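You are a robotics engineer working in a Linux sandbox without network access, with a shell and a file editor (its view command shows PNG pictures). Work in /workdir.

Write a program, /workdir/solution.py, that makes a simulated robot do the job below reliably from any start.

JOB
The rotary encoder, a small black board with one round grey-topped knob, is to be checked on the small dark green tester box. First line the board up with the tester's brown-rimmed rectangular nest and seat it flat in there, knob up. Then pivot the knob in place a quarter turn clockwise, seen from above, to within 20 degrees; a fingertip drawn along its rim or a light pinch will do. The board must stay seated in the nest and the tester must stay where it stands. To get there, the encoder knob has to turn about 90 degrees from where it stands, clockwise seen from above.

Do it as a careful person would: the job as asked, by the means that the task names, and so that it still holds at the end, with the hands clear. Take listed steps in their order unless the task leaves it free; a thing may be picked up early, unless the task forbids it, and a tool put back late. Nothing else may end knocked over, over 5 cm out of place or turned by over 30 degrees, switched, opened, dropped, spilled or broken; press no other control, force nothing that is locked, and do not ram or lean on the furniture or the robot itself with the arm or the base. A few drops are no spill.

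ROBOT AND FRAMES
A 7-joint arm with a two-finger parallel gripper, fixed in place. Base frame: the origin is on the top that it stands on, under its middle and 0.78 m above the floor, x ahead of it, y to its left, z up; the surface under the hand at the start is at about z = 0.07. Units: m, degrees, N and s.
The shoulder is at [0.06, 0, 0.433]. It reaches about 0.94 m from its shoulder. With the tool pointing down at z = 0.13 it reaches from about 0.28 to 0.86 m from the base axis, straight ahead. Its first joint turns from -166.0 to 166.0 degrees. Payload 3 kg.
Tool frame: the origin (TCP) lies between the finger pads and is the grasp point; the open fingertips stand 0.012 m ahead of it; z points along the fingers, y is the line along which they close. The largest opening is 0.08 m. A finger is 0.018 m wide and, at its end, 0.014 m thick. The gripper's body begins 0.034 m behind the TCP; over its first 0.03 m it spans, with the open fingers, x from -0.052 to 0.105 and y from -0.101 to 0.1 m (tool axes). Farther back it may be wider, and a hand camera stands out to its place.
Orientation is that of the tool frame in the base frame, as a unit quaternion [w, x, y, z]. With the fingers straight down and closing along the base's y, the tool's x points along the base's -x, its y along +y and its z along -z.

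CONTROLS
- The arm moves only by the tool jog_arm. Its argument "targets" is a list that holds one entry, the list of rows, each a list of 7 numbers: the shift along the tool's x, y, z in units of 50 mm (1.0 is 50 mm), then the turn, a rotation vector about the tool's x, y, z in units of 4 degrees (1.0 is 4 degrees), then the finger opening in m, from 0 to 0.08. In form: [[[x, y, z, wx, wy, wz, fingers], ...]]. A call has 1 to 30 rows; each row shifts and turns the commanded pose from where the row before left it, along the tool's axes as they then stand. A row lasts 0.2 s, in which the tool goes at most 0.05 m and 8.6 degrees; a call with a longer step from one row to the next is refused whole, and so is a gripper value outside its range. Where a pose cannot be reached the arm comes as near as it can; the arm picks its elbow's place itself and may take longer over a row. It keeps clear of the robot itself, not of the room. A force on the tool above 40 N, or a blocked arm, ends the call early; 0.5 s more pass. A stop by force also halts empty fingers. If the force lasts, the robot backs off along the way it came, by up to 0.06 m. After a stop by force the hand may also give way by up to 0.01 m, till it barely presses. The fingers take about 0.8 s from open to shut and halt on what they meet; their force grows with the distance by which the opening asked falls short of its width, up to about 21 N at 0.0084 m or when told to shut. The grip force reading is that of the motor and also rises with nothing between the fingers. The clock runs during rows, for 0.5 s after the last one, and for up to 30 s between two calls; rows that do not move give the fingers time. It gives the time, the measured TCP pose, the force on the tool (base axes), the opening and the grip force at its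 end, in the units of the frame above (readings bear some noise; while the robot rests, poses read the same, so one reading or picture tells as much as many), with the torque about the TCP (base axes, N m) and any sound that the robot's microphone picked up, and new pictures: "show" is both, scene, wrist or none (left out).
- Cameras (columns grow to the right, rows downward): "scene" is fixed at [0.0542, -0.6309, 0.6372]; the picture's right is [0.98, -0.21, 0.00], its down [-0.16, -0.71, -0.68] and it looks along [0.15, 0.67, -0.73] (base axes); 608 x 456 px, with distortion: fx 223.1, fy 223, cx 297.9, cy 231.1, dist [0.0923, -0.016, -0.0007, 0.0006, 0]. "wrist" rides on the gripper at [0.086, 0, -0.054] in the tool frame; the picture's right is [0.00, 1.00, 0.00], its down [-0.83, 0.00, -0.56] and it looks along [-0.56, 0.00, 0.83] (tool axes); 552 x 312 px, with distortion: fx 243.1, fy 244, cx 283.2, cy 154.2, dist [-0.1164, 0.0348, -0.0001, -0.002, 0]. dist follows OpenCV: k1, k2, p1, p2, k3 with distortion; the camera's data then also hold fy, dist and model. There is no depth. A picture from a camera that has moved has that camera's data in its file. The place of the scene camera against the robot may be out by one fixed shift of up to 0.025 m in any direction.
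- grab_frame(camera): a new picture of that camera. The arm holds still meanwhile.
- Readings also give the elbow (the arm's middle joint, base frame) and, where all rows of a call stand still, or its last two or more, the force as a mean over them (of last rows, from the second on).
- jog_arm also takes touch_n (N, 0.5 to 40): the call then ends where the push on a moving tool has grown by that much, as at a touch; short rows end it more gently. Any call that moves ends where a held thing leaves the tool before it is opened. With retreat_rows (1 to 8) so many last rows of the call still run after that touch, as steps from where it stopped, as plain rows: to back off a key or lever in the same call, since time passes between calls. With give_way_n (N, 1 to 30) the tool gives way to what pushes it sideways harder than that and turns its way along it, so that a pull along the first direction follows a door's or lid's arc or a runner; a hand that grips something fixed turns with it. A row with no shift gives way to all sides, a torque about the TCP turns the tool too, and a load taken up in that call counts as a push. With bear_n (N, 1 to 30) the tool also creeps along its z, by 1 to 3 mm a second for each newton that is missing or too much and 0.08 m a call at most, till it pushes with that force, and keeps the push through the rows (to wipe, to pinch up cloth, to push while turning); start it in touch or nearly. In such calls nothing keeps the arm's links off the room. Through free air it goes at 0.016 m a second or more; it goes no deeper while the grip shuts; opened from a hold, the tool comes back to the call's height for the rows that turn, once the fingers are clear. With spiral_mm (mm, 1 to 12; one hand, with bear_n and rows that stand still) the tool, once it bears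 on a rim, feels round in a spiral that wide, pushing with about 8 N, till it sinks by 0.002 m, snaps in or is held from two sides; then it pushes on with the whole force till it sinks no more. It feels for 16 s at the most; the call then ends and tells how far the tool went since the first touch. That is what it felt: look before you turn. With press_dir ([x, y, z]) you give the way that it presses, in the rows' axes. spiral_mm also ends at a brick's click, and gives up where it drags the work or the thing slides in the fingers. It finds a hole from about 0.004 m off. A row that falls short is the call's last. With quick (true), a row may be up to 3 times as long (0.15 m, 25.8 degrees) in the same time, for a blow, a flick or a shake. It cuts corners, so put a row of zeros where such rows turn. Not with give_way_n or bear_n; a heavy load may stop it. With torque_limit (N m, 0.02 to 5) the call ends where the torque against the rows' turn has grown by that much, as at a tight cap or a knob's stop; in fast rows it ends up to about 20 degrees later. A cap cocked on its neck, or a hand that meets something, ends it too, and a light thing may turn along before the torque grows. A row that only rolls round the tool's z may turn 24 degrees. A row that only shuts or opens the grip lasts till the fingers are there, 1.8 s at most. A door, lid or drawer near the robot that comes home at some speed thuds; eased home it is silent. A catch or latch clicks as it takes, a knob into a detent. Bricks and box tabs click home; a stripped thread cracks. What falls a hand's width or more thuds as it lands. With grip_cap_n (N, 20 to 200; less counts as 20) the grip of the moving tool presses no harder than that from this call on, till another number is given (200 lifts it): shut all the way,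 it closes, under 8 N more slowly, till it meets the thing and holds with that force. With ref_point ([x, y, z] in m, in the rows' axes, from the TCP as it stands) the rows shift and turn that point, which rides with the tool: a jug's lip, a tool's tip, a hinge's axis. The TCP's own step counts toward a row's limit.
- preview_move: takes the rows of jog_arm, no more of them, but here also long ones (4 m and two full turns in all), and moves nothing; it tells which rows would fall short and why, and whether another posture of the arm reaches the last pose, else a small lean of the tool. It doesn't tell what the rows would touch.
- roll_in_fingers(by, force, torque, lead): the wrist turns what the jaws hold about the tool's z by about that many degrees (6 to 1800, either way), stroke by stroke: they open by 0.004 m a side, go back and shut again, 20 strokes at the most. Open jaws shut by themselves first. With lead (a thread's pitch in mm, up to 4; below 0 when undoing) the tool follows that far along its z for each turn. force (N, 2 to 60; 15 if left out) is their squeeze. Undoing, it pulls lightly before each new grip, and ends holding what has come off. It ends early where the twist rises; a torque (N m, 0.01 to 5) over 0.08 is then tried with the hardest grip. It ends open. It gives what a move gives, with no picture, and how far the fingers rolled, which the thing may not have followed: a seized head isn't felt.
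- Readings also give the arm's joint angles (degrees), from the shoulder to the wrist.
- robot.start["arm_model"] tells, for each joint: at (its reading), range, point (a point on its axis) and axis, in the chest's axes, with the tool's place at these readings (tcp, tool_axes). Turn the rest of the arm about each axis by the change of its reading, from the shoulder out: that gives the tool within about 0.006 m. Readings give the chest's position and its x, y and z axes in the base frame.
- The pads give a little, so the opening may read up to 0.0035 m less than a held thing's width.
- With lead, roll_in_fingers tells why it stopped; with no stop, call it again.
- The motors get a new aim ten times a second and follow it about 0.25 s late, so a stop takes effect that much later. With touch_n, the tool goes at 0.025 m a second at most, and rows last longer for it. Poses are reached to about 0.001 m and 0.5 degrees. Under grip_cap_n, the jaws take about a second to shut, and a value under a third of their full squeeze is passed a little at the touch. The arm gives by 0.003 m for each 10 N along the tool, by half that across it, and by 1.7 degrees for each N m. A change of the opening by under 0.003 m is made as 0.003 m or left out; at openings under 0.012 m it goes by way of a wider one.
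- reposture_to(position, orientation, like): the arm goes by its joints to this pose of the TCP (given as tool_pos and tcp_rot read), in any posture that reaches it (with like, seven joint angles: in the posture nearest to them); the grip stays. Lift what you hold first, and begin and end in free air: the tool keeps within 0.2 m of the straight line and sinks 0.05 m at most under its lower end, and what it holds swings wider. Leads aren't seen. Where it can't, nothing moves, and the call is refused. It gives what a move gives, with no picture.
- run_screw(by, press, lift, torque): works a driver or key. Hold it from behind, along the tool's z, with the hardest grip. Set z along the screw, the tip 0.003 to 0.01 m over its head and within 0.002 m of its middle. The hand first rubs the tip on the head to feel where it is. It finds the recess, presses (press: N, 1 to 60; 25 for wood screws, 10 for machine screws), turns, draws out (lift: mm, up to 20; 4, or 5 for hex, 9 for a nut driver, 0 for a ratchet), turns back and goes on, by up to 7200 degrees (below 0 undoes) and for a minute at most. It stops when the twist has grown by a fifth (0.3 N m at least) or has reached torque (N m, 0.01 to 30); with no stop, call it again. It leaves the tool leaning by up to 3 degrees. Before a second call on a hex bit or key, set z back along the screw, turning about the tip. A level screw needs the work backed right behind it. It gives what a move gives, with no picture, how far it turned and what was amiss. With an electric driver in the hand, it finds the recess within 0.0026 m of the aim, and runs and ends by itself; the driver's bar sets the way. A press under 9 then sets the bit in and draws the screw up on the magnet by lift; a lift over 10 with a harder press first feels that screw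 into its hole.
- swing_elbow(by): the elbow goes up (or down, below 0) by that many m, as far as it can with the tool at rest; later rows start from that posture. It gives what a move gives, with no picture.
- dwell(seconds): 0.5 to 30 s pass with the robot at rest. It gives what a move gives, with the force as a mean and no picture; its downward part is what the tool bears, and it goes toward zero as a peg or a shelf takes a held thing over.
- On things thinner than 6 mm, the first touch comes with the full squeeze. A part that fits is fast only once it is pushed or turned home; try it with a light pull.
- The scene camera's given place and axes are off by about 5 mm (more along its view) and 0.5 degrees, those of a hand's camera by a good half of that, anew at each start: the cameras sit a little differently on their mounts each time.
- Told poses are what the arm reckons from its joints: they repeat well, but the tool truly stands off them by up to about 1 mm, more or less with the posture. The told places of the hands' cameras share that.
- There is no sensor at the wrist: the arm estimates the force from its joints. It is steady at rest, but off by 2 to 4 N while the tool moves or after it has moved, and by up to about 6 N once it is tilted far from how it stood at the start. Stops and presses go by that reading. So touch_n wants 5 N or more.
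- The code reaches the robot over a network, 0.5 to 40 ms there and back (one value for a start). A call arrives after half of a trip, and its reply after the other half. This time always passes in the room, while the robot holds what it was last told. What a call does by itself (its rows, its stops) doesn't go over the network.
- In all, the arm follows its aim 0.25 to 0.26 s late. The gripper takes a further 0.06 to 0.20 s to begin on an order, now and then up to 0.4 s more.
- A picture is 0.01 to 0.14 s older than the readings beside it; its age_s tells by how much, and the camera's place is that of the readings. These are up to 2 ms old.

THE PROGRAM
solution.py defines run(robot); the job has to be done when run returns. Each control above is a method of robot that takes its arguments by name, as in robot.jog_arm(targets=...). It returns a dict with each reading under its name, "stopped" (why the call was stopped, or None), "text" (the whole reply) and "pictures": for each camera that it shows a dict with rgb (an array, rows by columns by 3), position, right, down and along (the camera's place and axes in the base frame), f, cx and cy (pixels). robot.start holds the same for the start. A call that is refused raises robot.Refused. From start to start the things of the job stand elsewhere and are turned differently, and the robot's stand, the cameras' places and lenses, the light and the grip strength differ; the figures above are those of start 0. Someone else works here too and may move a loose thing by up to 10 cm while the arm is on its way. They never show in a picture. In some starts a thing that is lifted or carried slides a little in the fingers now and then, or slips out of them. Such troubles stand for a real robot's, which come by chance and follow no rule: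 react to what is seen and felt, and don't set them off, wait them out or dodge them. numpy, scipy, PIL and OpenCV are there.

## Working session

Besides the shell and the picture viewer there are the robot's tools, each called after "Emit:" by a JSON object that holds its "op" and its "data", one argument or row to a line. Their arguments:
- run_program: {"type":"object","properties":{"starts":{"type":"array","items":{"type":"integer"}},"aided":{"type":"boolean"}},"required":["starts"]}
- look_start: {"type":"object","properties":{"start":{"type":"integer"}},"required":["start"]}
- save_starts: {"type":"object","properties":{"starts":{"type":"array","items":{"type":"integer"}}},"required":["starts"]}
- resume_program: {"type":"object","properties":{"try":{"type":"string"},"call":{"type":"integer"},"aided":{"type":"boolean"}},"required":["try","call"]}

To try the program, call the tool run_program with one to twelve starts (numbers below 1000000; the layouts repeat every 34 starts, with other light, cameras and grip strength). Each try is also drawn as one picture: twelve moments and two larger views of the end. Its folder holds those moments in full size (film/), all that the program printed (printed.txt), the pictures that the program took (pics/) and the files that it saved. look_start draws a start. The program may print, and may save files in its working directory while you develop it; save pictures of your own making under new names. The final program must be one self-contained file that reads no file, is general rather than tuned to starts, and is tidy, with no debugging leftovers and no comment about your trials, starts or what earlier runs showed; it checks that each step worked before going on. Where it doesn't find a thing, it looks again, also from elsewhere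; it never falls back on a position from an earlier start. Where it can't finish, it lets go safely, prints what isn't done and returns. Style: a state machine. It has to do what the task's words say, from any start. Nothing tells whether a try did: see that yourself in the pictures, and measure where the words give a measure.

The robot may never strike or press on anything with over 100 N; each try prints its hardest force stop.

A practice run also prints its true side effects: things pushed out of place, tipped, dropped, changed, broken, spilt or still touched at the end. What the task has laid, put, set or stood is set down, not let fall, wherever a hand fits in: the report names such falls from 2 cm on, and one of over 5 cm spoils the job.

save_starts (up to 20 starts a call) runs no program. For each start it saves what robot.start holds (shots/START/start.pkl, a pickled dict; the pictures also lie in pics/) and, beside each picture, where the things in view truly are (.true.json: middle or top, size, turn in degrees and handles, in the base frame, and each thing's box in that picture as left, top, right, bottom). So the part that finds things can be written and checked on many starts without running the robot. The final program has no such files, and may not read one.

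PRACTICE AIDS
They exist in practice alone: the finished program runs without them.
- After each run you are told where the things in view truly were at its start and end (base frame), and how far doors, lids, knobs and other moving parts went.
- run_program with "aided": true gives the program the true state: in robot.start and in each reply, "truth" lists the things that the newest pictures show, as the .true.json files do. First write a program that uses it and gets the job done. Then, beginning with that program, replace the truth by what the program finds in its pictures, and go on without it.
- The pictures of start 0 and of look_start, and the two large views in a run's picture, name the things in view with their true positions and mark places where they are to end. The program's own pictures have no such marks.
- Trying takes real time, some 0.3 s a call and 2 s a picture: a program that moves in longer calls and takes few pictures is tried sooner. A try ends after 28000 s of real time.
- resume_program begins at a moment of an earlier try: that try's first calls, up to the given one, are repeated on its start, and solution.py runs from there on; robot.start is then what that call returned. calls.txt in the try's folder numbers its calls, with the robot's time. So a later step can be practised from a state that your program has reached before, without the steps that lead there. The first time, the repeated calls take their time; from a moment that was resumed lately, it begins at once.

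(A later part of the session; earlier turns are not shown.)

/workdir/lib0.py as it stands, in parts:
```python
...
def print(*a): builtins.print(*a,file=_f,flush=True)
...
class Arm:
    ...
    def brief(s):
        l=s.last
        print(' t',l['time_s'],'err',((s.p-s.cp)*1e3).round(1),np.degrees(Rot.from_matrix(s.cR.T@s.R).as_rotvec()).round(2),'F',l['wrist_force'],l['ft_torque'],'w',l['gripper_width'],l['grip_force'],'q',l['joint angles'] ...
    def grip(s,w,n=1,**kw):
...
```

View /workdir/view/z.png

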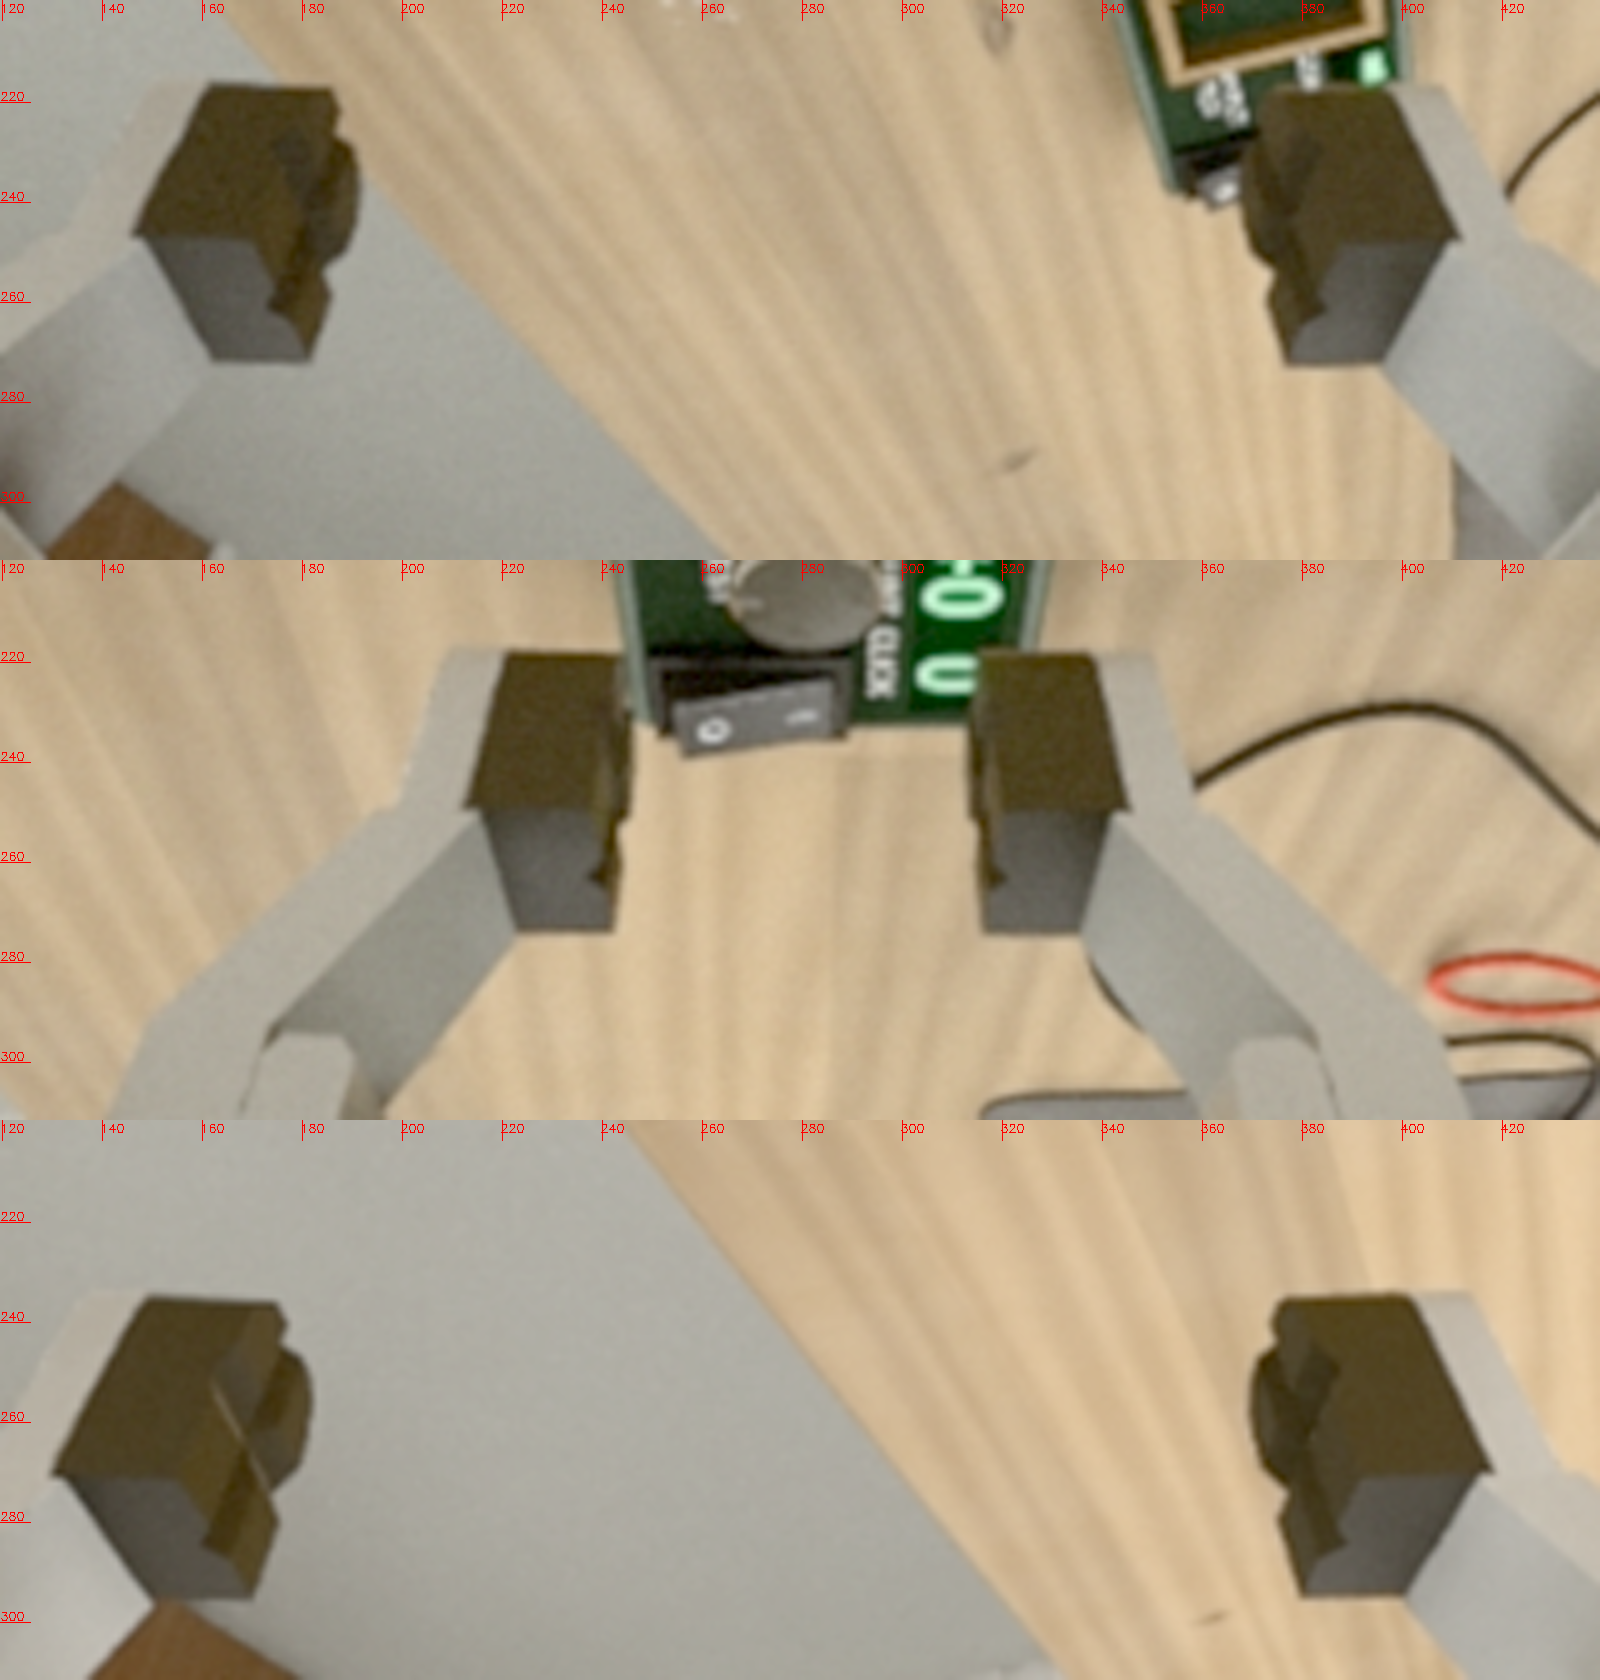

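```bash
cd /workdir; cat > vis.py <<'E'
import math
import cv2
import numpy as np
from scipy.spatial.transform import Rotation

SUB = 4
BACKGROUND, IGNORED = 0, 1


def pose(position=(0, 0, 0), rotvec=(0, 0, 0)):
    T = np.eye(4)
    T[:3, :3] = Rotation.from_rotvec(rotvec, degrees=True).as_matrix()
    T[:3, 3] = position
    return T


def apply(T, points):
    return np.asarray(points, float) @ T[:3, :3].T + T[:3, 3]


def twist(T):
    return np.r_[T[:3, 3], Rotation.from_matrix(T[:3, :3]).as_rotvec(degrees=True)]


inv = np.linalg.inv


def ring(cx, cy, r, n=24):
    a = np.arange(n) * 2 * math.pi / n
    return np.c_[cx + r * np.cos(a), cy + r * np.sin(a)]


def rect(x0, x1, y0, y1, corner=0.0):
    if not corner:
        return np.array([[x1, y0], [x1, y1], [x0, y1], [x0, y0]], float)
    c = corner
    arcs = ((x1 - c, y0 + c, -90), (x1 - c, y1 - c, 0), (x0 + c, y1 - c, 90), (x0 + c, y0 + c, 180))
    return np.array([[x + c * math.cos(math.radians(a + d)), y + c * math.sin(math.radians(a + d))]
                     for x, y, a in arcs for d in (0, 45, 90)])


class Model:
    def __init__(self, palette):
        self.palette = palette
        self.faces, self.keys = [], []

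    def face(self, points, paint, shade=0):
        self.faces.append(np.array(points, float))
        self.keys.append((paint, shade))

    def flat(self, outline, z, paint):
        self.face(np.c_[outline, np.full(len(outline), z)], paint)

    def wall(self, low, z0, high, z1, paint, sectors=4):
        for i in range(len(low)):
            j = (i + 1) % len(low)
            dx, dy = low[j] - low[i]
            shade = 1 + round(math.atan2(dy, dx) / (2 * math.pi) * sectors + 0.01) % sectors
            self.face([[*low[i], z0], [*low[j], z0], [*high[j], z1], [*high[i], z1]], paint, shade)

    def prism(self, outline, z0, z1, side, top=None, sectors=4):
        self.wall(outline, z0, outline, z1, side, sectors)
        self.flat(outline, z1, top or side)
        self.flat(outline[::-1], z0, top or side)

    def finish(self):
        names = sorted({k for k in self.keys if k[0] != 'ignored'})
        self.names = names
        self.colours = np.array([self.palette[n[0]] for n in names], np.float32).reshape(-1, 3)
        self.labels = [-1 if k[0] == 'ignored' else names.index(k) for k in self.keys]
        self.ends = np.cumsum([0] + [len(f) for f in self.faces])
        self.points = np.vstack(self.faces)
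        normals = np.array([np.cross(f, np.roll(f, -1, 0)).sum(0) for f in self.faces])
        self.normals = normals / np.linalg.norm(normals, axis=1, keepdims=True)
        return self


class Picture:
    def __init__(self, data, T=None):
        self.rgb = np.ascontiguousarray(data['rgb'][..., :3], np.float32)
        self.focal = np.array([data['f'], data.get('fy', data['f'])])
        self.centre = np.array([data['cx'], data['cy']])
        self.dist = np.array(data.get('dist', np.zeros(5)), float)
        if T is None:
            T = np.eye(4)
            axes = np.array([data['right'], data['down'], data['along']]).T
            T[:3, :3] = Rotation.from_matrix(axes).as_matrix()
            T[:3, 3] = np.array(data['position']) * 1000
        self.T = T

    def pixels(self, points):
        q = apply(inv(self.T), points)
        depth = np.maximum(q[..., 2], 1e-6)
        x, y = q[..., 0] / depth, q[..., 1] / depth
        r = x * x + y * y
        k1, k2, p1, p2, k3 = self.dist
        gain = 1 + r * (k1 + r * (k2 + r * k3))
        uv = np.stack([x * gain + 2 * p1 * x * y + p2 * (r + 2 * x * x),
                       y * gain + p1 * (r + 2 * y * y) + 2 * p2 * x * y], -1) * self.focal + self.centre
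        return np.where((r < 3.0)[..., None], uv, -100.0)

    def sample(self, points):
        uv = self.pixels(points).astype(np.float32)
        h, w = self.rgb.shape[:2]
        valid = (uv[..., 0] > 1) & (uv[..., 0] < w - 2) & (uv[..., 1] > 1) & (uv[..., 1] < h - 2)
        rgb = cv2.remap(self.rgb, uv[..., 0], uv[..., 1], cv2.INTER_CUBIC, borderMode=cv2.BORDER_REPLICATE)
        return rgb, valid


class Patch:
    def __init__(self, picture, points, margin, zoom=1.0):
        eye = picture.T[:3, 3]
        along = (points.min(0) + points.max(0)) / 2 - eye
        along /= np.linalg.norm(along)
        down = np.cross(along, picture.T[:3, 0])
        down /= np.linalg.norm(down)
        self.T = np.eye(4)
        self.T[:3] = np.c_[np.cross(down, along), down, along, eye]
        self.f = picture.focal[0] * zoom
        q = apply(inv(self.T), points)
        uv = q[:, :2] / q[:, 2:] * self.f
        self.low = np.floor(uv.min(0) - margin)
        self.w, self.h = (np.ceil(uv.max(0) + margin) - self.low + 1).astype(int)
        x, y = np.meshgrid(*self.rays(1))
        self.rgb, self.valid = picture.sample(apply(self.T, np.stack([x, y, np.ones_like(x)], -1)))

    def rays(self, sub):
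        return [((np.arange(n * sub, dtype=np.float32) + 0.5) / sub - 0.5 + np.float32(low)) / np.float32(self.f)
                for n, low in zip((self.w, self.h), self.low)]

    def draw(self, bodies, sub=SUB):
        xs, ys = self.rays(sub)
        label = np.zeros((len(ys), len(xs)), np.uint8)
        near = np.zeros(label.shape, np.float32)
        first = 2
        for model, T in bodies:
            T = inv(self.T) @ T
            q = apply(T, model.points)
            uv = (q[:, :2] / np.maximum(q[:, 2:], 1.0) * self.f - self.low + 0.5) * sub - 0.5
            normals = model.normals @ T[:3, :3].T
            offsets = (normals * q[model.ends[:-1]]).sum(1)
            lows = np.maximum(np.minimum.reduceat(uv, model.ends[:-1]), 0).astype(int)
            highs = np.minimum(np.maximum.reduceat(uv, model.ends[:-1]) + 2, label.shape[::-1]).astype(int)
            for i in np.flatnonzero((offsets < -1.0) & (highs > lows).all(1)):
                (x0, y0), (x1, y1) = lows[i], highs[i]
                mask = np.zeros((y1 - y0, x1 - x0), np.uint8)
                corners = np.rint((uv[model.ends[i]:model.ends[i + 1]] - lows[i]) * 16).astype(np.int32)
                cv2.fillConvexPoly(mask, corners, 1, cv2.LINE_8, 4)
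                a, b, c = (normals[i] / offsets[i]).astype(np.float32)
                plane = a * xs[x0:x1] + (b * ys[y0:y1, None] + c)
                front = mask.view(bool) & (plane > near[y0:y1, x0:x1])
                np.copyto(near[y0:y1, x0:x1], plane, where=front)
                label[y0:y1, x0:x1][front] = IGNORED if model.labels[i] < 0 else first + model.labels[i]
            first += len(model.colours)
        return label, near

    def coverage(self, label, count):
        sub = label.shape[0] // self.h
        cell = (np.arange(self.h * sub) // sub * self.w)[:, None] + np.arange(self.w * sub) // sub
        cover = np.bincount((cell * count + label).ravel(), minlength=self.h * self.w * count)
        return cover.reshape(self.h, self.w, count).astype(np.float32) / sub ** 2


def blur(image, sigma):
    return cv2.GaussianBlur(image, (0, 0), sigma, borderType=cv2.BORDER_REPLICATE)


def grow(mask, radius):
    kernel = cv2.getStructuringElement(cv2.MORPH_ELLIPSE, (2 * radius + 1, 2 * radius + 1))
    return cv2.dilate(mask.astype(np.uint8), kernel) > 0


def fill_in(rgb, known, sigma):
    known = known.astype(np.float32)[..., None]
    total, weight = 1e-6 * np.float32(128), 1e-6
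    for scale, share in ((1, 1.0), (3, 0.02)):
        total = total + share * blur(rgb * known, sigma * scale)
        weight = weight + share * blur(known, sigma * scale)[..., None]
    return total / weight


class Comparison:
    def __init__(self, patch, bodies, sigma, rounds=3):
        self.patch, self.bodies, self.sigma = patch, bodies, sigma
        self.label, self.near = patch.draw(bodies)
        usual = np.vstack([np.zeros((2, 3), np.float32)] + [m.colours for m, _ in bodies])
        cover = patch.coverage(self.label, len(usual))
        drawn = cover[..., BACKGROUND] < 0.99
        self.ground = fill_in(patch.rgb, patch.valid & ~grow(drawn, round(1 + 1.3 * sigma)), 1 + sigma)
        self.cover = cover = blur(cover, sigma)
        painted = cover[..., 2:].sum(-1) > 0.3
        self.used = used = patch.valid & grow(painted, round(1 + 2 * sigma)) & (cover[..., IGNORED] < 0.05)
        self.basis = basis = cover[used][:, 2:]
        self.target = target = patch.rgb[used] - cover[used][:, :1] * self.ground[used]
        expected = basis @ usual[2:]
        gain = np.clip((target.sum(0) + 1) / (expected.sum(0) + 1), 0.4, 2.5)
        self.usual = prior = usual[2:] * gain
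        weight = np.ones(len(basis), np.float32)
        for _ in range(rounds):
            self.normal = (basis.T * weight) @ basis + STIFF * np.eye(len(prior), dtype=np.float32)
            colours = np.linalg.solve(self.normal, (basis.T * weight) @ target + STIFF * prior)
            self.residual = target - basis @ colours
            self.error = (self.residual ** 2).mean(1)
            weight = 1 / (1 + self.error / NOISE ** 2)
        self.weight = weight
        self.colours = np.vstack([usual[:2], colours])
        self.normal = (basis.T * weight) @ basis + STIFF * np.eye(len(prior), dtype=np.float32)

    def image(self):
        return self.cover @ self.colours + self.cover[..., :1] * self.ground

    def slopes(self, frames):
        patch = self.patch
        owners = np.repeat(np.arange(-1, len(self.bodies)), [2] + [len(m.colours) for m, _ in self.bodies])
        xs, ys = patch.rays(SUB)
        out = np.zeros((len(frames), patch.h * patch.w, 6, 3), np.float32)
        for axis, (dy, dx) in enumerate(((0, 1), (1, 0))):
            h, w = self.label.shape
            y, x = np.nonzero(self.label[:h - dy, :w - dx] != self.label[dy:, dx:])
            a, b = self.label[y, x], self.label[y + dy, x + dx]
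            cell = y // SUB * patch.w + x // SUB
            ground = self.ground.reshape(-1, 3)[cell]
            step = (np.where(a[:, None] == BACKGROUND, ground, self.colours[a])
                    - np.where(b[:, None] == BACKGROUND, ground, self.colours[b]))
            owner = owners[np.where(self.near[y, x] > self.near[y + dy, x + dx], a, b)]
            near = np.maximum(self.near[y, x], self.near[y + dy, x + dx])
            ray = np.c_[xs[x], ys[y], np.ones(len(x))]
            pull = np.zeros((len(x), 3))
            pull[:, axis], pull[:, 2] = 1, -ray[:, axis]
            pull *= (patch.f * near / SUB)[:, None]
            for k, frame in enumerate(frames):
                mine = (owner == k) & (a != IGNORED) & (b != IGNORED)
                F = inv(frame) @ patch.T
                along = pull[mine] @ F[:3, :3].T
                lever = apply(F, ray[mine] / near[mine, None])
                motion = np.c_[along, np.radians(np.cross(lever, along))]
                np.add.at(out[k], cell[mine], (motion[:, :, None] * step[mine, None]).astype(np.float32))
        out = out.transpose(1, 0, 2, 3).reshape(patch.h, patch.w, -1)
        return blur(out, self.sigma)[self.used].reshape(-1, 6 * len(frames), 3)

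    def equations(self, slopes):
        n, m = slopes.shape[:2]
        flat = slopes.reshape(n, m * 3)
        flat = flat - self.basis @ np.linalg.solve(self.normal, (self.basis.T * self.weight) @ flat)
        J = flat.reshape(n, m, 3).transpose(0, 2, 1).reshape(n * 3, m).astype(float)
        weight = np.repeat(self.weight, 3) / TRUST ** 2
        return (J.T * weight) @ J, (J.T * weight) @ self.residual.ravel()


STIFF, NOISE, TRUST = 1.0, 15.0, 60.0


class Body:
    def __init__(self, model, T, spread, frame=None, start=None):
        self.model, self.prior = model, T
        self.frame = T if frame is None else frame
        self.spread = np.array(spread, float)
        self.shift = np.eye(4) if start is None else inv(self.frame) @ start @ inv(T) @ self.frame

    @property
    def T(self):
        return self.frame @ self.shift @ inv(self.frame) @ self.prior


def fit(patch, bodies, fixed=(), sigmas=(2.0, 1.2, 0.8), steps=6):
    stiffness = np.concatenate([b.spread ** -2.0 for b in bodies])
    for sigma in sigmas:
        for _ in range(steps):
            seen = Comparison(patch, [(b.model, b.T) for b in bodies] + list(fixed), sigma)
            H, g = seen.equations(seen.slopes([b.frame @ b.shift for b in bodies]))
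            strain = np.concatenate([twist(b.shift) for b in bodies])
            H = H + np.diag(stiffness)
            step = np.linalg.solve(H, g - stiffness * strain).reshape(-1, 6)
            for b, s in zip(bodies, step):
                b.shift = b.shift @ pose(s[:3], s[3:])
            if np.abs(step[:, :3]).max() < 0.04 * sigma and np.abs(step[:, 3:]).max() < 0.12 * sigma:
                break
    seen.H = H
    return seen
E
cat > models.py <<'E'
from vis import *
TD=dict(ix=10.25,iy=18.25,ox=13.75,oy=21.75,rh=4.0,cx0=-18.5,cx1=61.0,cy0=-29.0,cy1=29.0,cz=-2.0,cr=4.0,px0=-15.5,px1=58.0,py0=-26,py1=26,bx=1.0,
        dx0=15.0,dx1=55.0,dy0=12.5,dy1=24.0,gx=-2.6,gy=11.7,gp=2.54,gr=0.8,foot=-19.5)
TP=dict(rim=(125,85,40),rimwall=(85,55,15),riminner=(55,33,10),panel=(8,25,12),floor=(8,22,10),bevel=(55,75,62),case=(30,42,20),window=(3,8,3),gold=(190,150,70))
def tester(d=TD):
    g=type('D',(),d); m=Model(TP)
    case=rect(g.cx0,g.cx1,g.cy0,g.cy1,g.cr); top=rect(g.cx0+g.bx,g.cx1-g.bx,g.cy0+g.bx,g.cy1-g.bx,g.cr-g.bx)
    m.wall(case,g.foot,case,g.cz,'case'); m.wall(case,g.cz,top,-0.3,'bevel'); m.flat(top,-0.3,'bevel')
    m.flat(rect(g.px0,g.px1,g.py0,g.py1),-0.1,'panel')
    inner,outer=rect(-g.ix,g.ix,-g.iy,g.iy),rect(-g.ox,g.ox,-g.oy,g.oy)
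    m.flat(inner,0,'floor')
    m.wall(outer,-0.1,outer,g.rh,'rimwall'); m.wall(inner[::-1],0,inner[::-1],g.rh,'riminner'); m.wall(outer,g.rh,inner,g.rh,'rim')
    for i in range(-2,3): m.flat(ring(g.gx+g.gp*i,g.gy,g.gr,8),0.15,'gold')
    m.flat(rect(16,54,-17,24.5),0.2,'ignored')
    m.prism(rect(40,57.5,-24.5,5),0,6.5,'ignored')
    for y in (-15,15):
        m.prism(rect(g.cx0-1,g.cx0,y-2.5,y+2.5),-12,-7,'ignored'); m.prism(rect(g.cx1,g.cx1+1,y-2.5,y+2.5),-12,-7,'ignored')
    return m.finish()
E
cat > dev.py <<'E'
import pickle,time
from vis import *
import models
np.set_printoptions(suppress=True,precision=2,linewidth=200)
def load(r): return pickle.load(open(f'runs/{r}/log.pkl','rb'))
def toolT(l):
    T=np.eye(4); T[:3,:3]=l['R']; T[:3,3]=l['p']*1000; return T
def tr(l): return {x['name']:x for x in l['truth']}
def nestT(l):
    n=tr(l)['encoder nest']; return pose(np.array(n['top'])*1000,(0,0,n['yaw']))
def show(seens,path,z=3,cols=3,size=None):
    ims=[]
    for s in seens:
        a=s.patch.rgb; b=s.image(); r=np.zeros_like(a); r[s.used]=128+2*s.residual
        gm=lambda x:255*(np.clip(x,0,255)/255)**0.7
        im=np.hstack([gm(a),gm(b),np.clip(r,0,255)]).astype(np.uint8)[...,::-1]
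        ims.append(cv2.resize(im,None,fx=z,fy=z,interpolation=cv2.INTER_CUBIC))
    h=max(i.shape[0] for i in ims); w=max(i.shape[1] for i in ims)
    ims=[np.pad(i,((0,h-i.shape[0]),(0,w-i.shape[1]),(0,0))) for i in ims]
    while len(ims)%cols: ims.append(ims[0]*0)
    cv2.imwrite(path,np.vstack([np.hstack(ims[k:k+cols]) for k in range(0,len(ims),cols)]))
E
cat > t1.py <<'E'
from dev import *
M=models.tester(); S=[]
for r in ('006_start1','006_start9'):
  for l in load(r):
    if l['tag']!='T': continue
    pic=Picture(l['pic']); T=nestT(l); t=time.time()
    p=Patch(pic,apply(T,M.points),25); b=Body(M,T,[20,20,20,1,1,5])
    s=fit(p,[b],sigmas=(8,5,3,2,1.2,0.8))
    print(r,twist(b.shift),'cam',(pic.T[:3,:3].T@(b.T[:3,3]-T[:3,3])),np.sqrt(np.diag(inv(s.H))),np.sqrt(s.error.mean()),round(time.time()-t,1)); S.append(s)
show(S[0:7:2],'view/z.png',2,1)
E
python3 t1.py
```

```text
006_start1 [-0.49 -0.13 -2.1   1.24  0.28  0.24] cam [-0.5  -1.21  1.72] [0.04 0.08 0.14 0.14 0.15 0.08] 13.60368279092057 1.7
006_start1 [-0.2  -1.33 -2.99  0.57  0.81 -0.26] cam [-1.26 -1.33  2.72] [0.11 0.07 0.19 0.22 0.14 0.1 ] 10.808186645518678 1.3
006_start1 [ 0.61 -2.28 -3.02 -0.91  0.55 -0.65] cam [-2.36 -1.79  2.43] [0.08 0.04 0.14 0.21 0.11 0.08] 14.526471111825622 0.7
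006_start1 [ 2.37 -1.13 -4.96 -2.26 -0.64 -0.87] cam [-2.62 -2.73  4.15] [0.06 0.1  0.19 0.17 0.16 0.09] 13.871978062256806 1.9
006_start1 [ 2.74 -2.1  -0.75 -2.14  1.05 -0.48] cam [-1.96 -2.78 -0.96] [0.04 0.08 0.14 0.13 0.15 0.08] 11.144864099342417 1.8
006_start1 [ 3.19 -0.46 -0.66 -1.35 -0.65 -0.42] cam [-1.03 -2.89 -1.17] [0.04 0.04 0.1  0.18 0.16 0.06] 11.770769703513347 2.1
006_start1 [-1.57 -1.93 -2.59  0.6  -0.56 -0.42] cam [-1.97 -1.89  2.34] [0.04 0.04 0.19 0.42 0.27 0.09] 10.250821709044065 0.9
006_start1 [-0.31 -2.08 -4.17  0.45  0.4  -0.33] cam [-2.09 -2.25  3.52] [0.17 0.06 0.33 0.37 0.22 0.14] 9.25070276326182 0.7
006_start9 [-3.88  0.81  7.26  0.63  0.16  0.75] cam [-3.43  2.44 -7.12] [0.03 0.07 0.11 0.12 0.13 0.07] 14.686530814937338 1.7
006_start9 [-2.79 -1.67  7.22  0.55  0.5   0.28] cam [-2.79  2.62 -6.93] [0.09 0.06 0.14 0.17 0.11 0.08] 11.740014053855441 1.1
006_start9 [ 0.25 -2.4   6.93 -0.83  0.04 -0.17] cam [-2.38  3.45 -6.02] [0.08 0.04 0.12 0.18 0.09 0.07] 15.89719833992597 0.8
006_start9 [ 3.19  1.23  2.36 -2.55 -2.71 -0.59] cam [-2.3   3.41 -0.56] [0.06 0.09 0.17 0.14 0.14 0.08] 16.39840084586293 1.2
006_start9 [ 2.97  1.18  7.38 -1.31 -0.15 -0.31] cam [-3.18  4.29 -6.01] [0.04 0.07 0.12 0.12 0.13 0.08] 12.987528808989058 1.3
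006_start9 [ 2.29  3.1   9.19 -2.16  0.31  0.16] cam [-3.76  4.63 -7.98] [0.03 0.03 0.08 0.14 0.15 0.05] 12.713035215714243 1.9
006_start9 [ 0.98 -2.84  5.93  0.86 -0.83  0.2 ] cam [-2.83  1.97 -5.69] [0.04 0.03 0.14 0.32 0.21 0.07] 11.11009097997436 0.8
006_start9 [-1.26 -2.39  6.04  0.55 -0.15  0.37] cam [-2.61  2.78 -5.41] [0.14 0.05 0.26 0.3  0.19 0.11] 10.314896023025906 0.6
```

View /workdir/view/z.png

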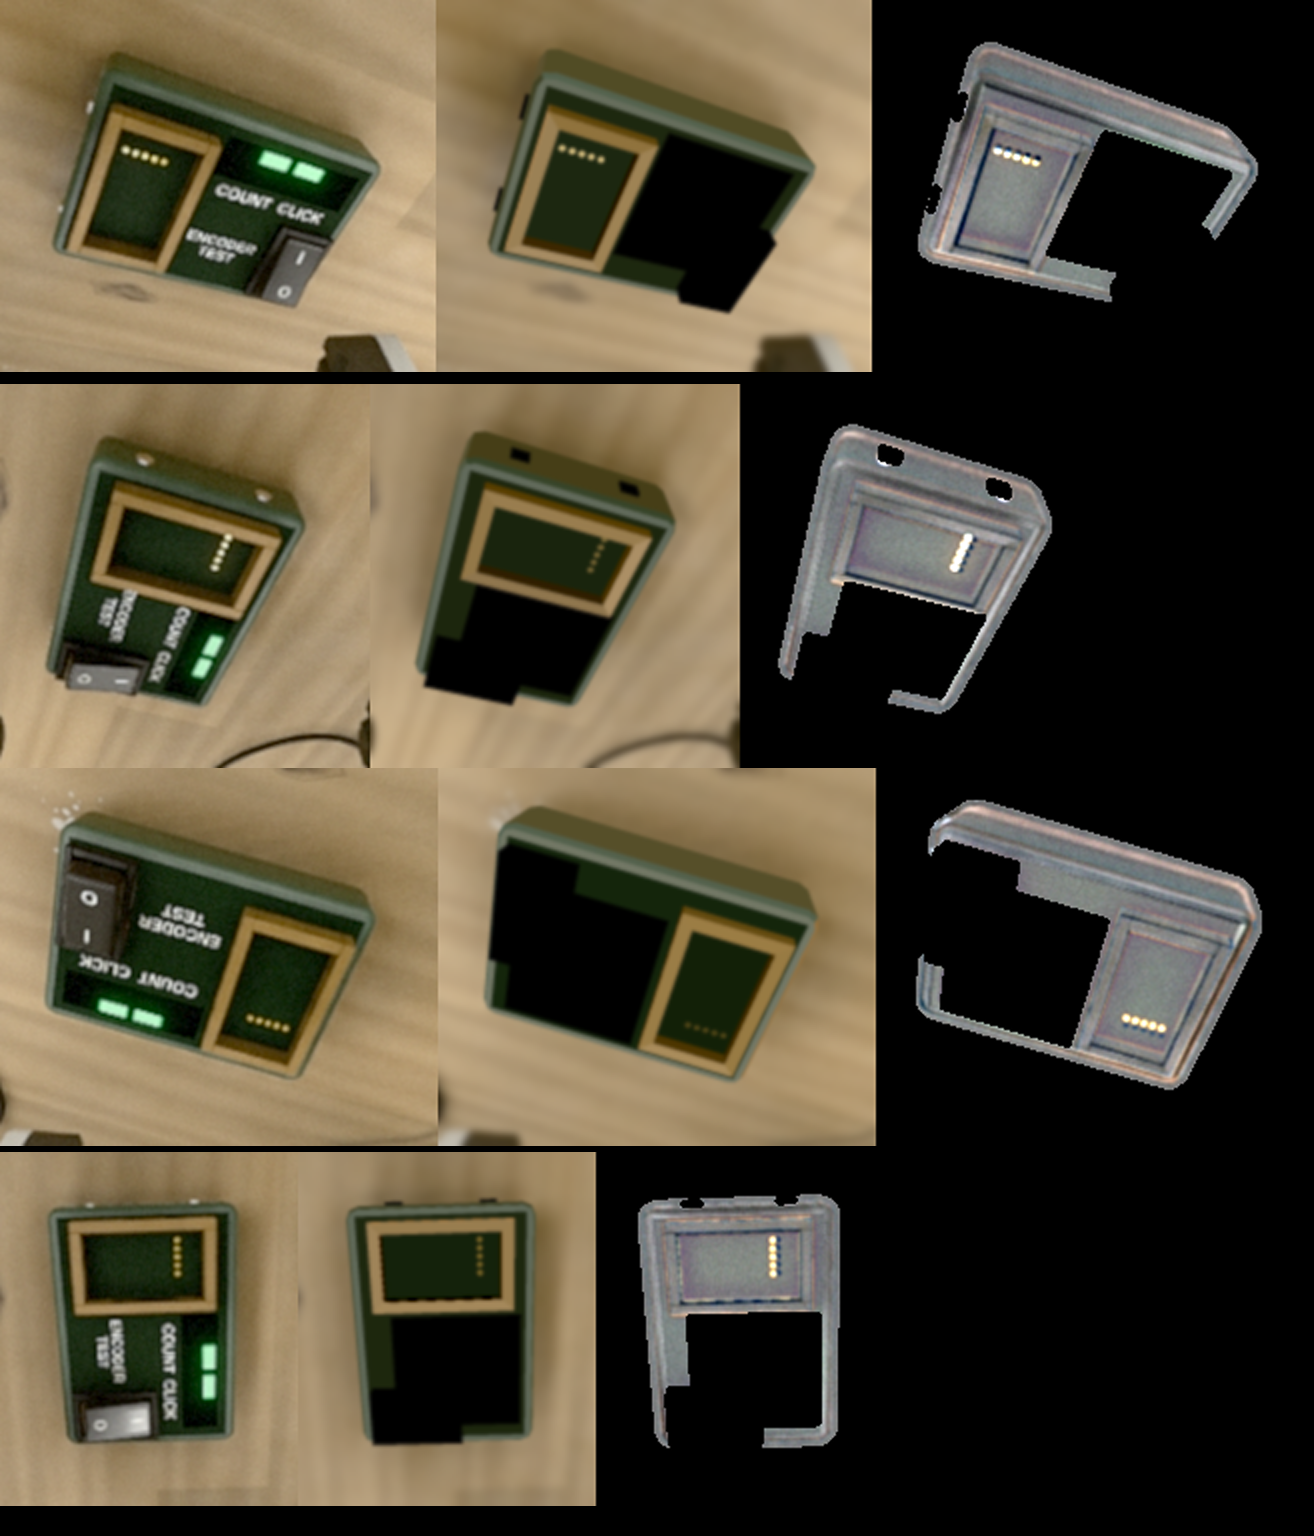

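```bash
cd /workdir; python3 - <<'E'
s=open('vis.py').read()
s=s.replace("BACKGROUND, IGNORED = 0, 1\n","")
s=s.replace("""        names = sorted({k for k in self.keys if k[0] != 'ignored'})
""","""        names = sorted(set(self.keys))
        self.vague = np.array([n[0].startswith('~') for n in names])
""")
s=s.replace("[-1 if k[0] == 'ignored' else names.index(k) for k in self.keys]","[names.index(k) for k in self.keys]")
s=s.replace("first = 2\n","first = 1\n").replace("IGNORED if model.labels[i] < 0 else first + model.labels[i]","first + model.labels[i]")
s=s.replace("np.zeros((2, 3), np.float32)] + [m.colours for m, _ in bodies])","np.zeros((1, 3), np.float32)] + [m.colours for m, _ in bodies])\n        self.vague = vague = np.concatenate([[False]] + [m.vague for m, _ in bodies])")
s=s.replace("cover[..., BACKGROUND] < 0.99","cover[..., 0] < 0.99").replace("cover[..., 2:].sum(-1) > 0.3","1 - cover[..., 0] - unsure > 0.3").replace("        painted =","        unsure = cover[..., vague].sum(-1)\n        painted =")
s=s.replace("(cover[..., IGNORED] < 0.05)","(unsure < 0.1)").replace("cover[used][:, 2:]","cover[used][:, 1:]").replace("usual[2:]","usual[1:]").replace("usual[:2]","usual[:1]")
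s=s.replace("[2] + [len(m.colours)","[1] + [len(m.colours)").replace("== BACKGROUND","== 0").replace("(a != IGNORED) & (b != IGNORED)","~self.vague[a] & ~self.vague[b]")
open('vis.py','w').write(s)
E
cat > models.py <<'E'
from vis import *
import json,os
TD=dict(ix=10.25,iy=18.25,ox=13.75,oy=21.75,rh=4.0,cx0=-18.5,cx1=61.0,cy=29.0,cz=-2.0,cr=4.0,px0=-15.5,px1=58.0,py=26,bx=1.0,tz=-0.3,
        gx=-2.6,gy=11.7,gr=0.8,gz=0.3,foot=-19.5)
TP={'rim':(125,85,40),'rimwall':(85,55,15),'riminner':(55,33,10),'panel':(8,25,12),'floor':(8,22,10),'bevel':(55,75,62),'case':(30,42,20),'~window':(15,45,15),'gold':(210,180,90),'~text':(90,100,90),'~switch':(40,38,38),'~screw':(110,100,80)}
def tester(d=None):
    g=type('D',(),d or TD); m=Model(TP)
    case=rect(g.cx0,g.cx1,-g.cy,g.cy,g.cr); top=rect(g.cx0+g.bx,g.cx1-g.bx,-g.cy+g.bx,g.cy-g.bx,g.cr-g.bx)
    m.wall(case,g.foot,case,g.cz,'case'); m.wall(case,g.cz,top,min(g.tz,-0.15),'bevel'); m.flat(top,min(g.tz,-0.15),'bevel')
    m.flat(rect(g.px0,g.px1,-g.py,g.py),-0.05,'panel')
    inner,outer=rect(-g.ix,g.ix,-g.iy,g.iy),rect(-g.ox,g.ox,-g.oy,g.oy)
    m.flat(inner,0,'floor')
    m.wall(outer,-0.1,outer,g.rh,'rimwall'); m.wall(inner[::-1],0,inner[::-1],g.rh,'riminner'); m.wall(outer,g.rh,inner,g.rh,'rim')
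    for i in range(-2,3): m.flat(ring(g.gx+2.54*i,g.gy,g.gr,8),max(g.gz,0.05),'gold')
    m.flat(rect(16,56,12.5,24.5),0,'~window')
    m.flat(rect(18,53,5.5,11),0,'~text'); m.flat(rect(16,38.5,-15.5,-5.5),0,'~text')
    m.prism(rect(40,57,-24,4),0,3,'~switch'); m.prism(rect(43,55,-21,1),3,7,'~switch')
    for y in (-15,15):
        m.prism(rect(g.cx0-1,g.cx0,y-2.5,y+2.5),-12,-7,'~screw'); m.prism(rect(g.cx1,g.cx1+1,y-2.5,y+2.5),-12,-7,'~screw')
    return m.finish()
def loaddims(name,D):
    if os.path.exists(name): D.update({k:v for k,v in json.load(open(name)).items() if k in D})
loaddims('td.json',TD)
E
cat > bundle.py <<'E'
from dev import *
import json
class Bundle:
    """views: dict(patch, run, obj(pose key), told cam T); params: cam[run] twist, obj[key] twist, arm[view] twist, dims"""
    def __init__(s,make,dims,free):
        s.make,s.dims,s.free=make,dims,free; s.blocks={}; s.views=[]
    def block(s,key,val,sig,mean=None):
        if key not in s.blocks: s.blocks[key]=dict(v=np.array(val,float),sig=np.array(sig,float),mean=np.array(val if mean is None else mean,float))
    def run(s,sigmas,dimsig=1.0,verbose=True):
        keys=list(s.blocks); off={k:6*i for i,k in enumerate(keys)}; n0=6*len(keys); D=len(s.free); N=n0+D
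        for sigma in sigmas:
            H=np.zeros((N,N)); g=np.zeros(N); errs=[]; s.seens=[]
            cache={}
            def mods(arg):
                if arg not in cache:
                    M=s.make(s.dims,*arg); alt=[]
                    for k in s.free: alt.append([s.make({**s.dims,k:s.dims[k]+e},*arg) for e in (0.2,-0.2)])
                    cache[arg]=(M,alt)
                return cache[arg]
            for v in s.views:
                M,alt=mods(v.get('arg',()))
                val={k:s.blocks[k]['v'] for k in v['keys']}
                T=v['fn'](val); p=v['patch']; fixed=v.get('fixed',[])
                c=Comparison(p,[(M,T)]+fixed,sigma*v.get('sg',1)); sl=c.slopes([T]); s.seens.append(c)
                ex=[]
                for a,b in alt:
                    if a.names!=M.names or b.names!=M.names: ex.append(np.zeros_like(sl[:,0])); continue
                    ims=[]
                    for m in (a,b):
                        lab,_=p.draw([(m,T)]+fixed); col=np.c_[c.colours,np.arange(len(c.colours))==0].astype(np.float32)[lab]
                        col=cv2.resize(col,(p.w,p.h),interpolation=cv2.INTER_AREA); ims.append(col)
                    d=blur(ims[0]-ims[1],c.sigma)/0.4
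                    ex.append((d[...,:3]+d[...,3:]*c.ground)[c.used])
                if D: sl=np.concatenate([sl,np.stack(ex,1)],1)
                Hv,gv=c.equations(sl)
                C=np.zeros((6+D,N)); C[6:,n0:]=np.eye(D)
                for k in v['keys']:
                    for i in range(6):
                        e=np.zeros(6); e[i]=0.01
                        C[:6,off[k]+i]=twist(inv(T)@v['fn']({**val,k:val[k]+e}))/0.01
                H+=C.T@Hv@C; g+=C.T@gv; errs.append(np.log1p(c.error/15**2).mean())
            for k in keys:
                b=s.blocks[k]; i=np.arange(6)+off[k]; H[i,i]+=b['sig']**-2.; g[i]-=(b['v']-b['mean'])/b['sig']**2
            i=np.arange(n0,N); H[i,i]+=dimsig**-2*4
            x=np.linalg.solve(H,g)
            for k in keys: s.blocks[k]['v']=s.blocks[k]['v']+x[off[k]:off[k]+6]
            for j,k in enumerate(s.free): s.dims[k]=round(float(s.dims[k]+np.clip(x[n0+j],-0.6,0.6)),3)
            if verbose: print(sigma,round(np.mean(errs),4),np.abs(x[:n0]).max().round(2),np.abs(x[n0:]).max().round(2) if D else '',flush=True)
def P6(v): return pose(v[:3],v[3:])
E
cat > t2.py <<'E'
from bundle import *
B=Bundle(models.tester,models.TD,[k for k in models.TD]); M=models.tester()
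init={'006_start1':[1.7,2,-2,0,0,0],'006_start5':[0,0,0,0,0,0],'006_start9':[2.8,-3,6.5,0,0,0],'003_start0':[0,0,0,0,0,0]}
for r in init:
  for i,l in enumerate(load(r)):
    if l['tag'] not in('T','n_top','n_0','n_90'): continue
    pic=Picture(l['pic']); T=nestT(l); tool=toolT(l)
    B.block(('cam',r),init[r],[5,5,5,.5,.5,.5],[0]*6); B.block(('obj',r),[0]*6,[1,1,.3,.02,.02,.5]); B.block(('arm',r,i),[0]*6,[.3,.3,.3,.05,.05,.05])
    def fn(val,r=r,i=i,T=T,tool=tool,told=pic.T):
        cam=tool@P6(val['arm',r,i])@inv(tool)@told@P6(val['cam',r])
        return told@inv(cam)@T@P6(val['obj',r])
    B.views.append(dict(patch=Patch(pic,apply(T,M.points),14),keys=[('cam',r),('obj',r),('arm',r,i)],fn=fn))
free=B.free; B.free=[]; B.run([4,4,3,3,2,2,1.5,1.5]); B.free=free
B.run([1.2,1.0,0.8,0.8,0.7,0.7,0.7])
print(B.dims); json.dump(B.dims,open('td.json','w'))
for k,b in B.blocks.items(): print(k,b['v'])
pickle.dump({k:b['v'] for k,b in B.blocks.items()},open('tb.pkl','wb'))
show(B.seens[0:24:6]+B.seens[3:4],'view/z.png',2,1)
E
time python3 t2.py
```

```text
4 0.4874 2.4 
4 0.4367 1.51 
3 0.3825 0.92 
3 0.3679 0.61 
2 0.3277 0.73 
2 0.3119 0.33 
1.5 0.2947 0.18 
1.5 0.2894 0.19 
1.2 0.2928 1.04 0.78
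1.0 0.2153 0.52 0.56
0.8 0.1758 0.28 0.73
0.8 0.1571 0.3 0.7
0.7 0.1564 0.13 0.63
0.7 0.1511 0.23 0.47
0.7 0.1487 0.16 0.27
{'ix': 10.574, 'iy': 18.101, 'ox': 13.544, 'oy': 21.081, 'rh': 5.777, 'cx0': -17.308, 'cx1': 60.969, 'cy': 28.329, 'cz': -0.939, 'cr': 3.009, 'px0': -15.414, 'px1': 58.064, 'py': 25.617, 'bx': 1.24, 'tz': -0.261, 'gx': -2.156, 'gy': 10.113, 'gr': 0.949, 'gz': 0.198, 'foot': -16.51}
('cam', '006_start1') [ 0.91  1.24 -0.47 -0.68  0.19 -0.23]
('obj', '006_start1') [ 0.89 -0.6   0.04 -0.01  0.02 -0.19]
('arm', '006_start1', 1) [-0.14  0.04  0.29 -0.02  0.02 -0.  ]
('arm', '006_start1', 2) [ 0.06 -0.26 -0.05 -0.01 -0.03  0.03]
('arm', '006_start1', 3) [-0.12  0.21 -0.04 -0.02 -0.02 -0.01]
('arm', '006_start1', 4) [ 0.21  0.19 -0.48  0.01 -0.01  0.02]
('arm', '006_start1', 5) [ 0.24 -0.04 -0.46  0.04  0.01 -0.  ]
('arm', '006_start1', 6) [-0.09 -0.3   0.17  0.01  0.03 -0.05]
('arm', '006_start1', 7) [-0.17 -0.05  0.3   0.   -0.   -0.  ]
('arm', '006_start1', 8) [ 0.    0.21  0.28 -0.01 -0.01  0.01]
('cam', '006_start5') [ 2.49 -0.53 -3.12 -0.41 -0.01 -0.2 ]
('obj', '006_start5') [ 0.56 -1.67  0.03 -0.01 -0.   -0.37]
('arm', '006_start5', 1) [-0.35 -0.44  0.19  0.03  0.01 -0.03]
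('arm', '006_start5', 2) [ 0.04 -0.09  0.19 -0.01 -0.01  0.01]
('arm', '006_start5', 3) [-0.13  0.53  0.21 -0.03 -0.   -0.02]
('arm', '006_start5', 4) [-0.15  0.4  -0.34 -0.02 -0.01  0.02]
('arm', '006_start5', 5) [-0.69  0.63 -0.46 -0.02 -0.02  0.03]
('arm', '006_start5', 6) [ 1.44 -0.54 -0.55  0.02  0.04  0.  ]
('arm', '006_start5', 7) [-0.17 -0.45  0.4   0.02 -0.01 -0.02]
('arm', '006_start5', 8) [ 0.03 -0.03  0.35  0.    0.    0.01]
('cam', '006_start9') [ 3.09 -2.92  7.15 -0.08  0.13 -0.01]
('obj', '006_start9') [-0.79  1.07  0.28 -0.02  0.01  0.16]
('arm', '006_start9', 1) [-0.32 -0.05  0.03  0.    0.01 -0.01]
('arm', '006_start9', 2) [ 0.14 -0.07 -0.03 -0.01 -0.01  0.05]
('arm', '006_start9', 3) [ 0.13  0.28  0.14 -0.03  0.   -0.02]
('arm', '006_start9', 4) [ 0.32 -0.16 -0.36  0.01 -0.03  0.01]
('arm', '006_start9', 5) [ 0.25 -0.01 -0.39  0.02  0.   -0.01]
('arm', '006_start9', 6) [-0.16 -0.25  0.16  0.02  0.02 -0.07]
('arm', '006_start9', 7) [-0.58  0.33 -0.04 -0.02 -0.    0.02]
('arm', '006_start9', 8) [ 0.22 -0.05  0.52  0.01  0.01  0.03]
('cam', '003_start0') [-0.8   1.5  -2.48  0.14  0.07 -0.15]
('obj', '003_start0') [-0.85  1.03  0.06 -0.   -0.   -0.14]
('arm', '003_start0', 5) [-0.17  0.06  0.14 -0.   -0.   -0.  ]
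('arm', '003_start0', 6) [ 0.12 -0.21  0.05  0.01  0.    0.01]
('arm', '003_start0', 7) [ 0.05  0.14 -0.2  -0.01  0.   -0.  ]
real	1m11.670s
user	1m45.919s
sys	0m0.603s
```

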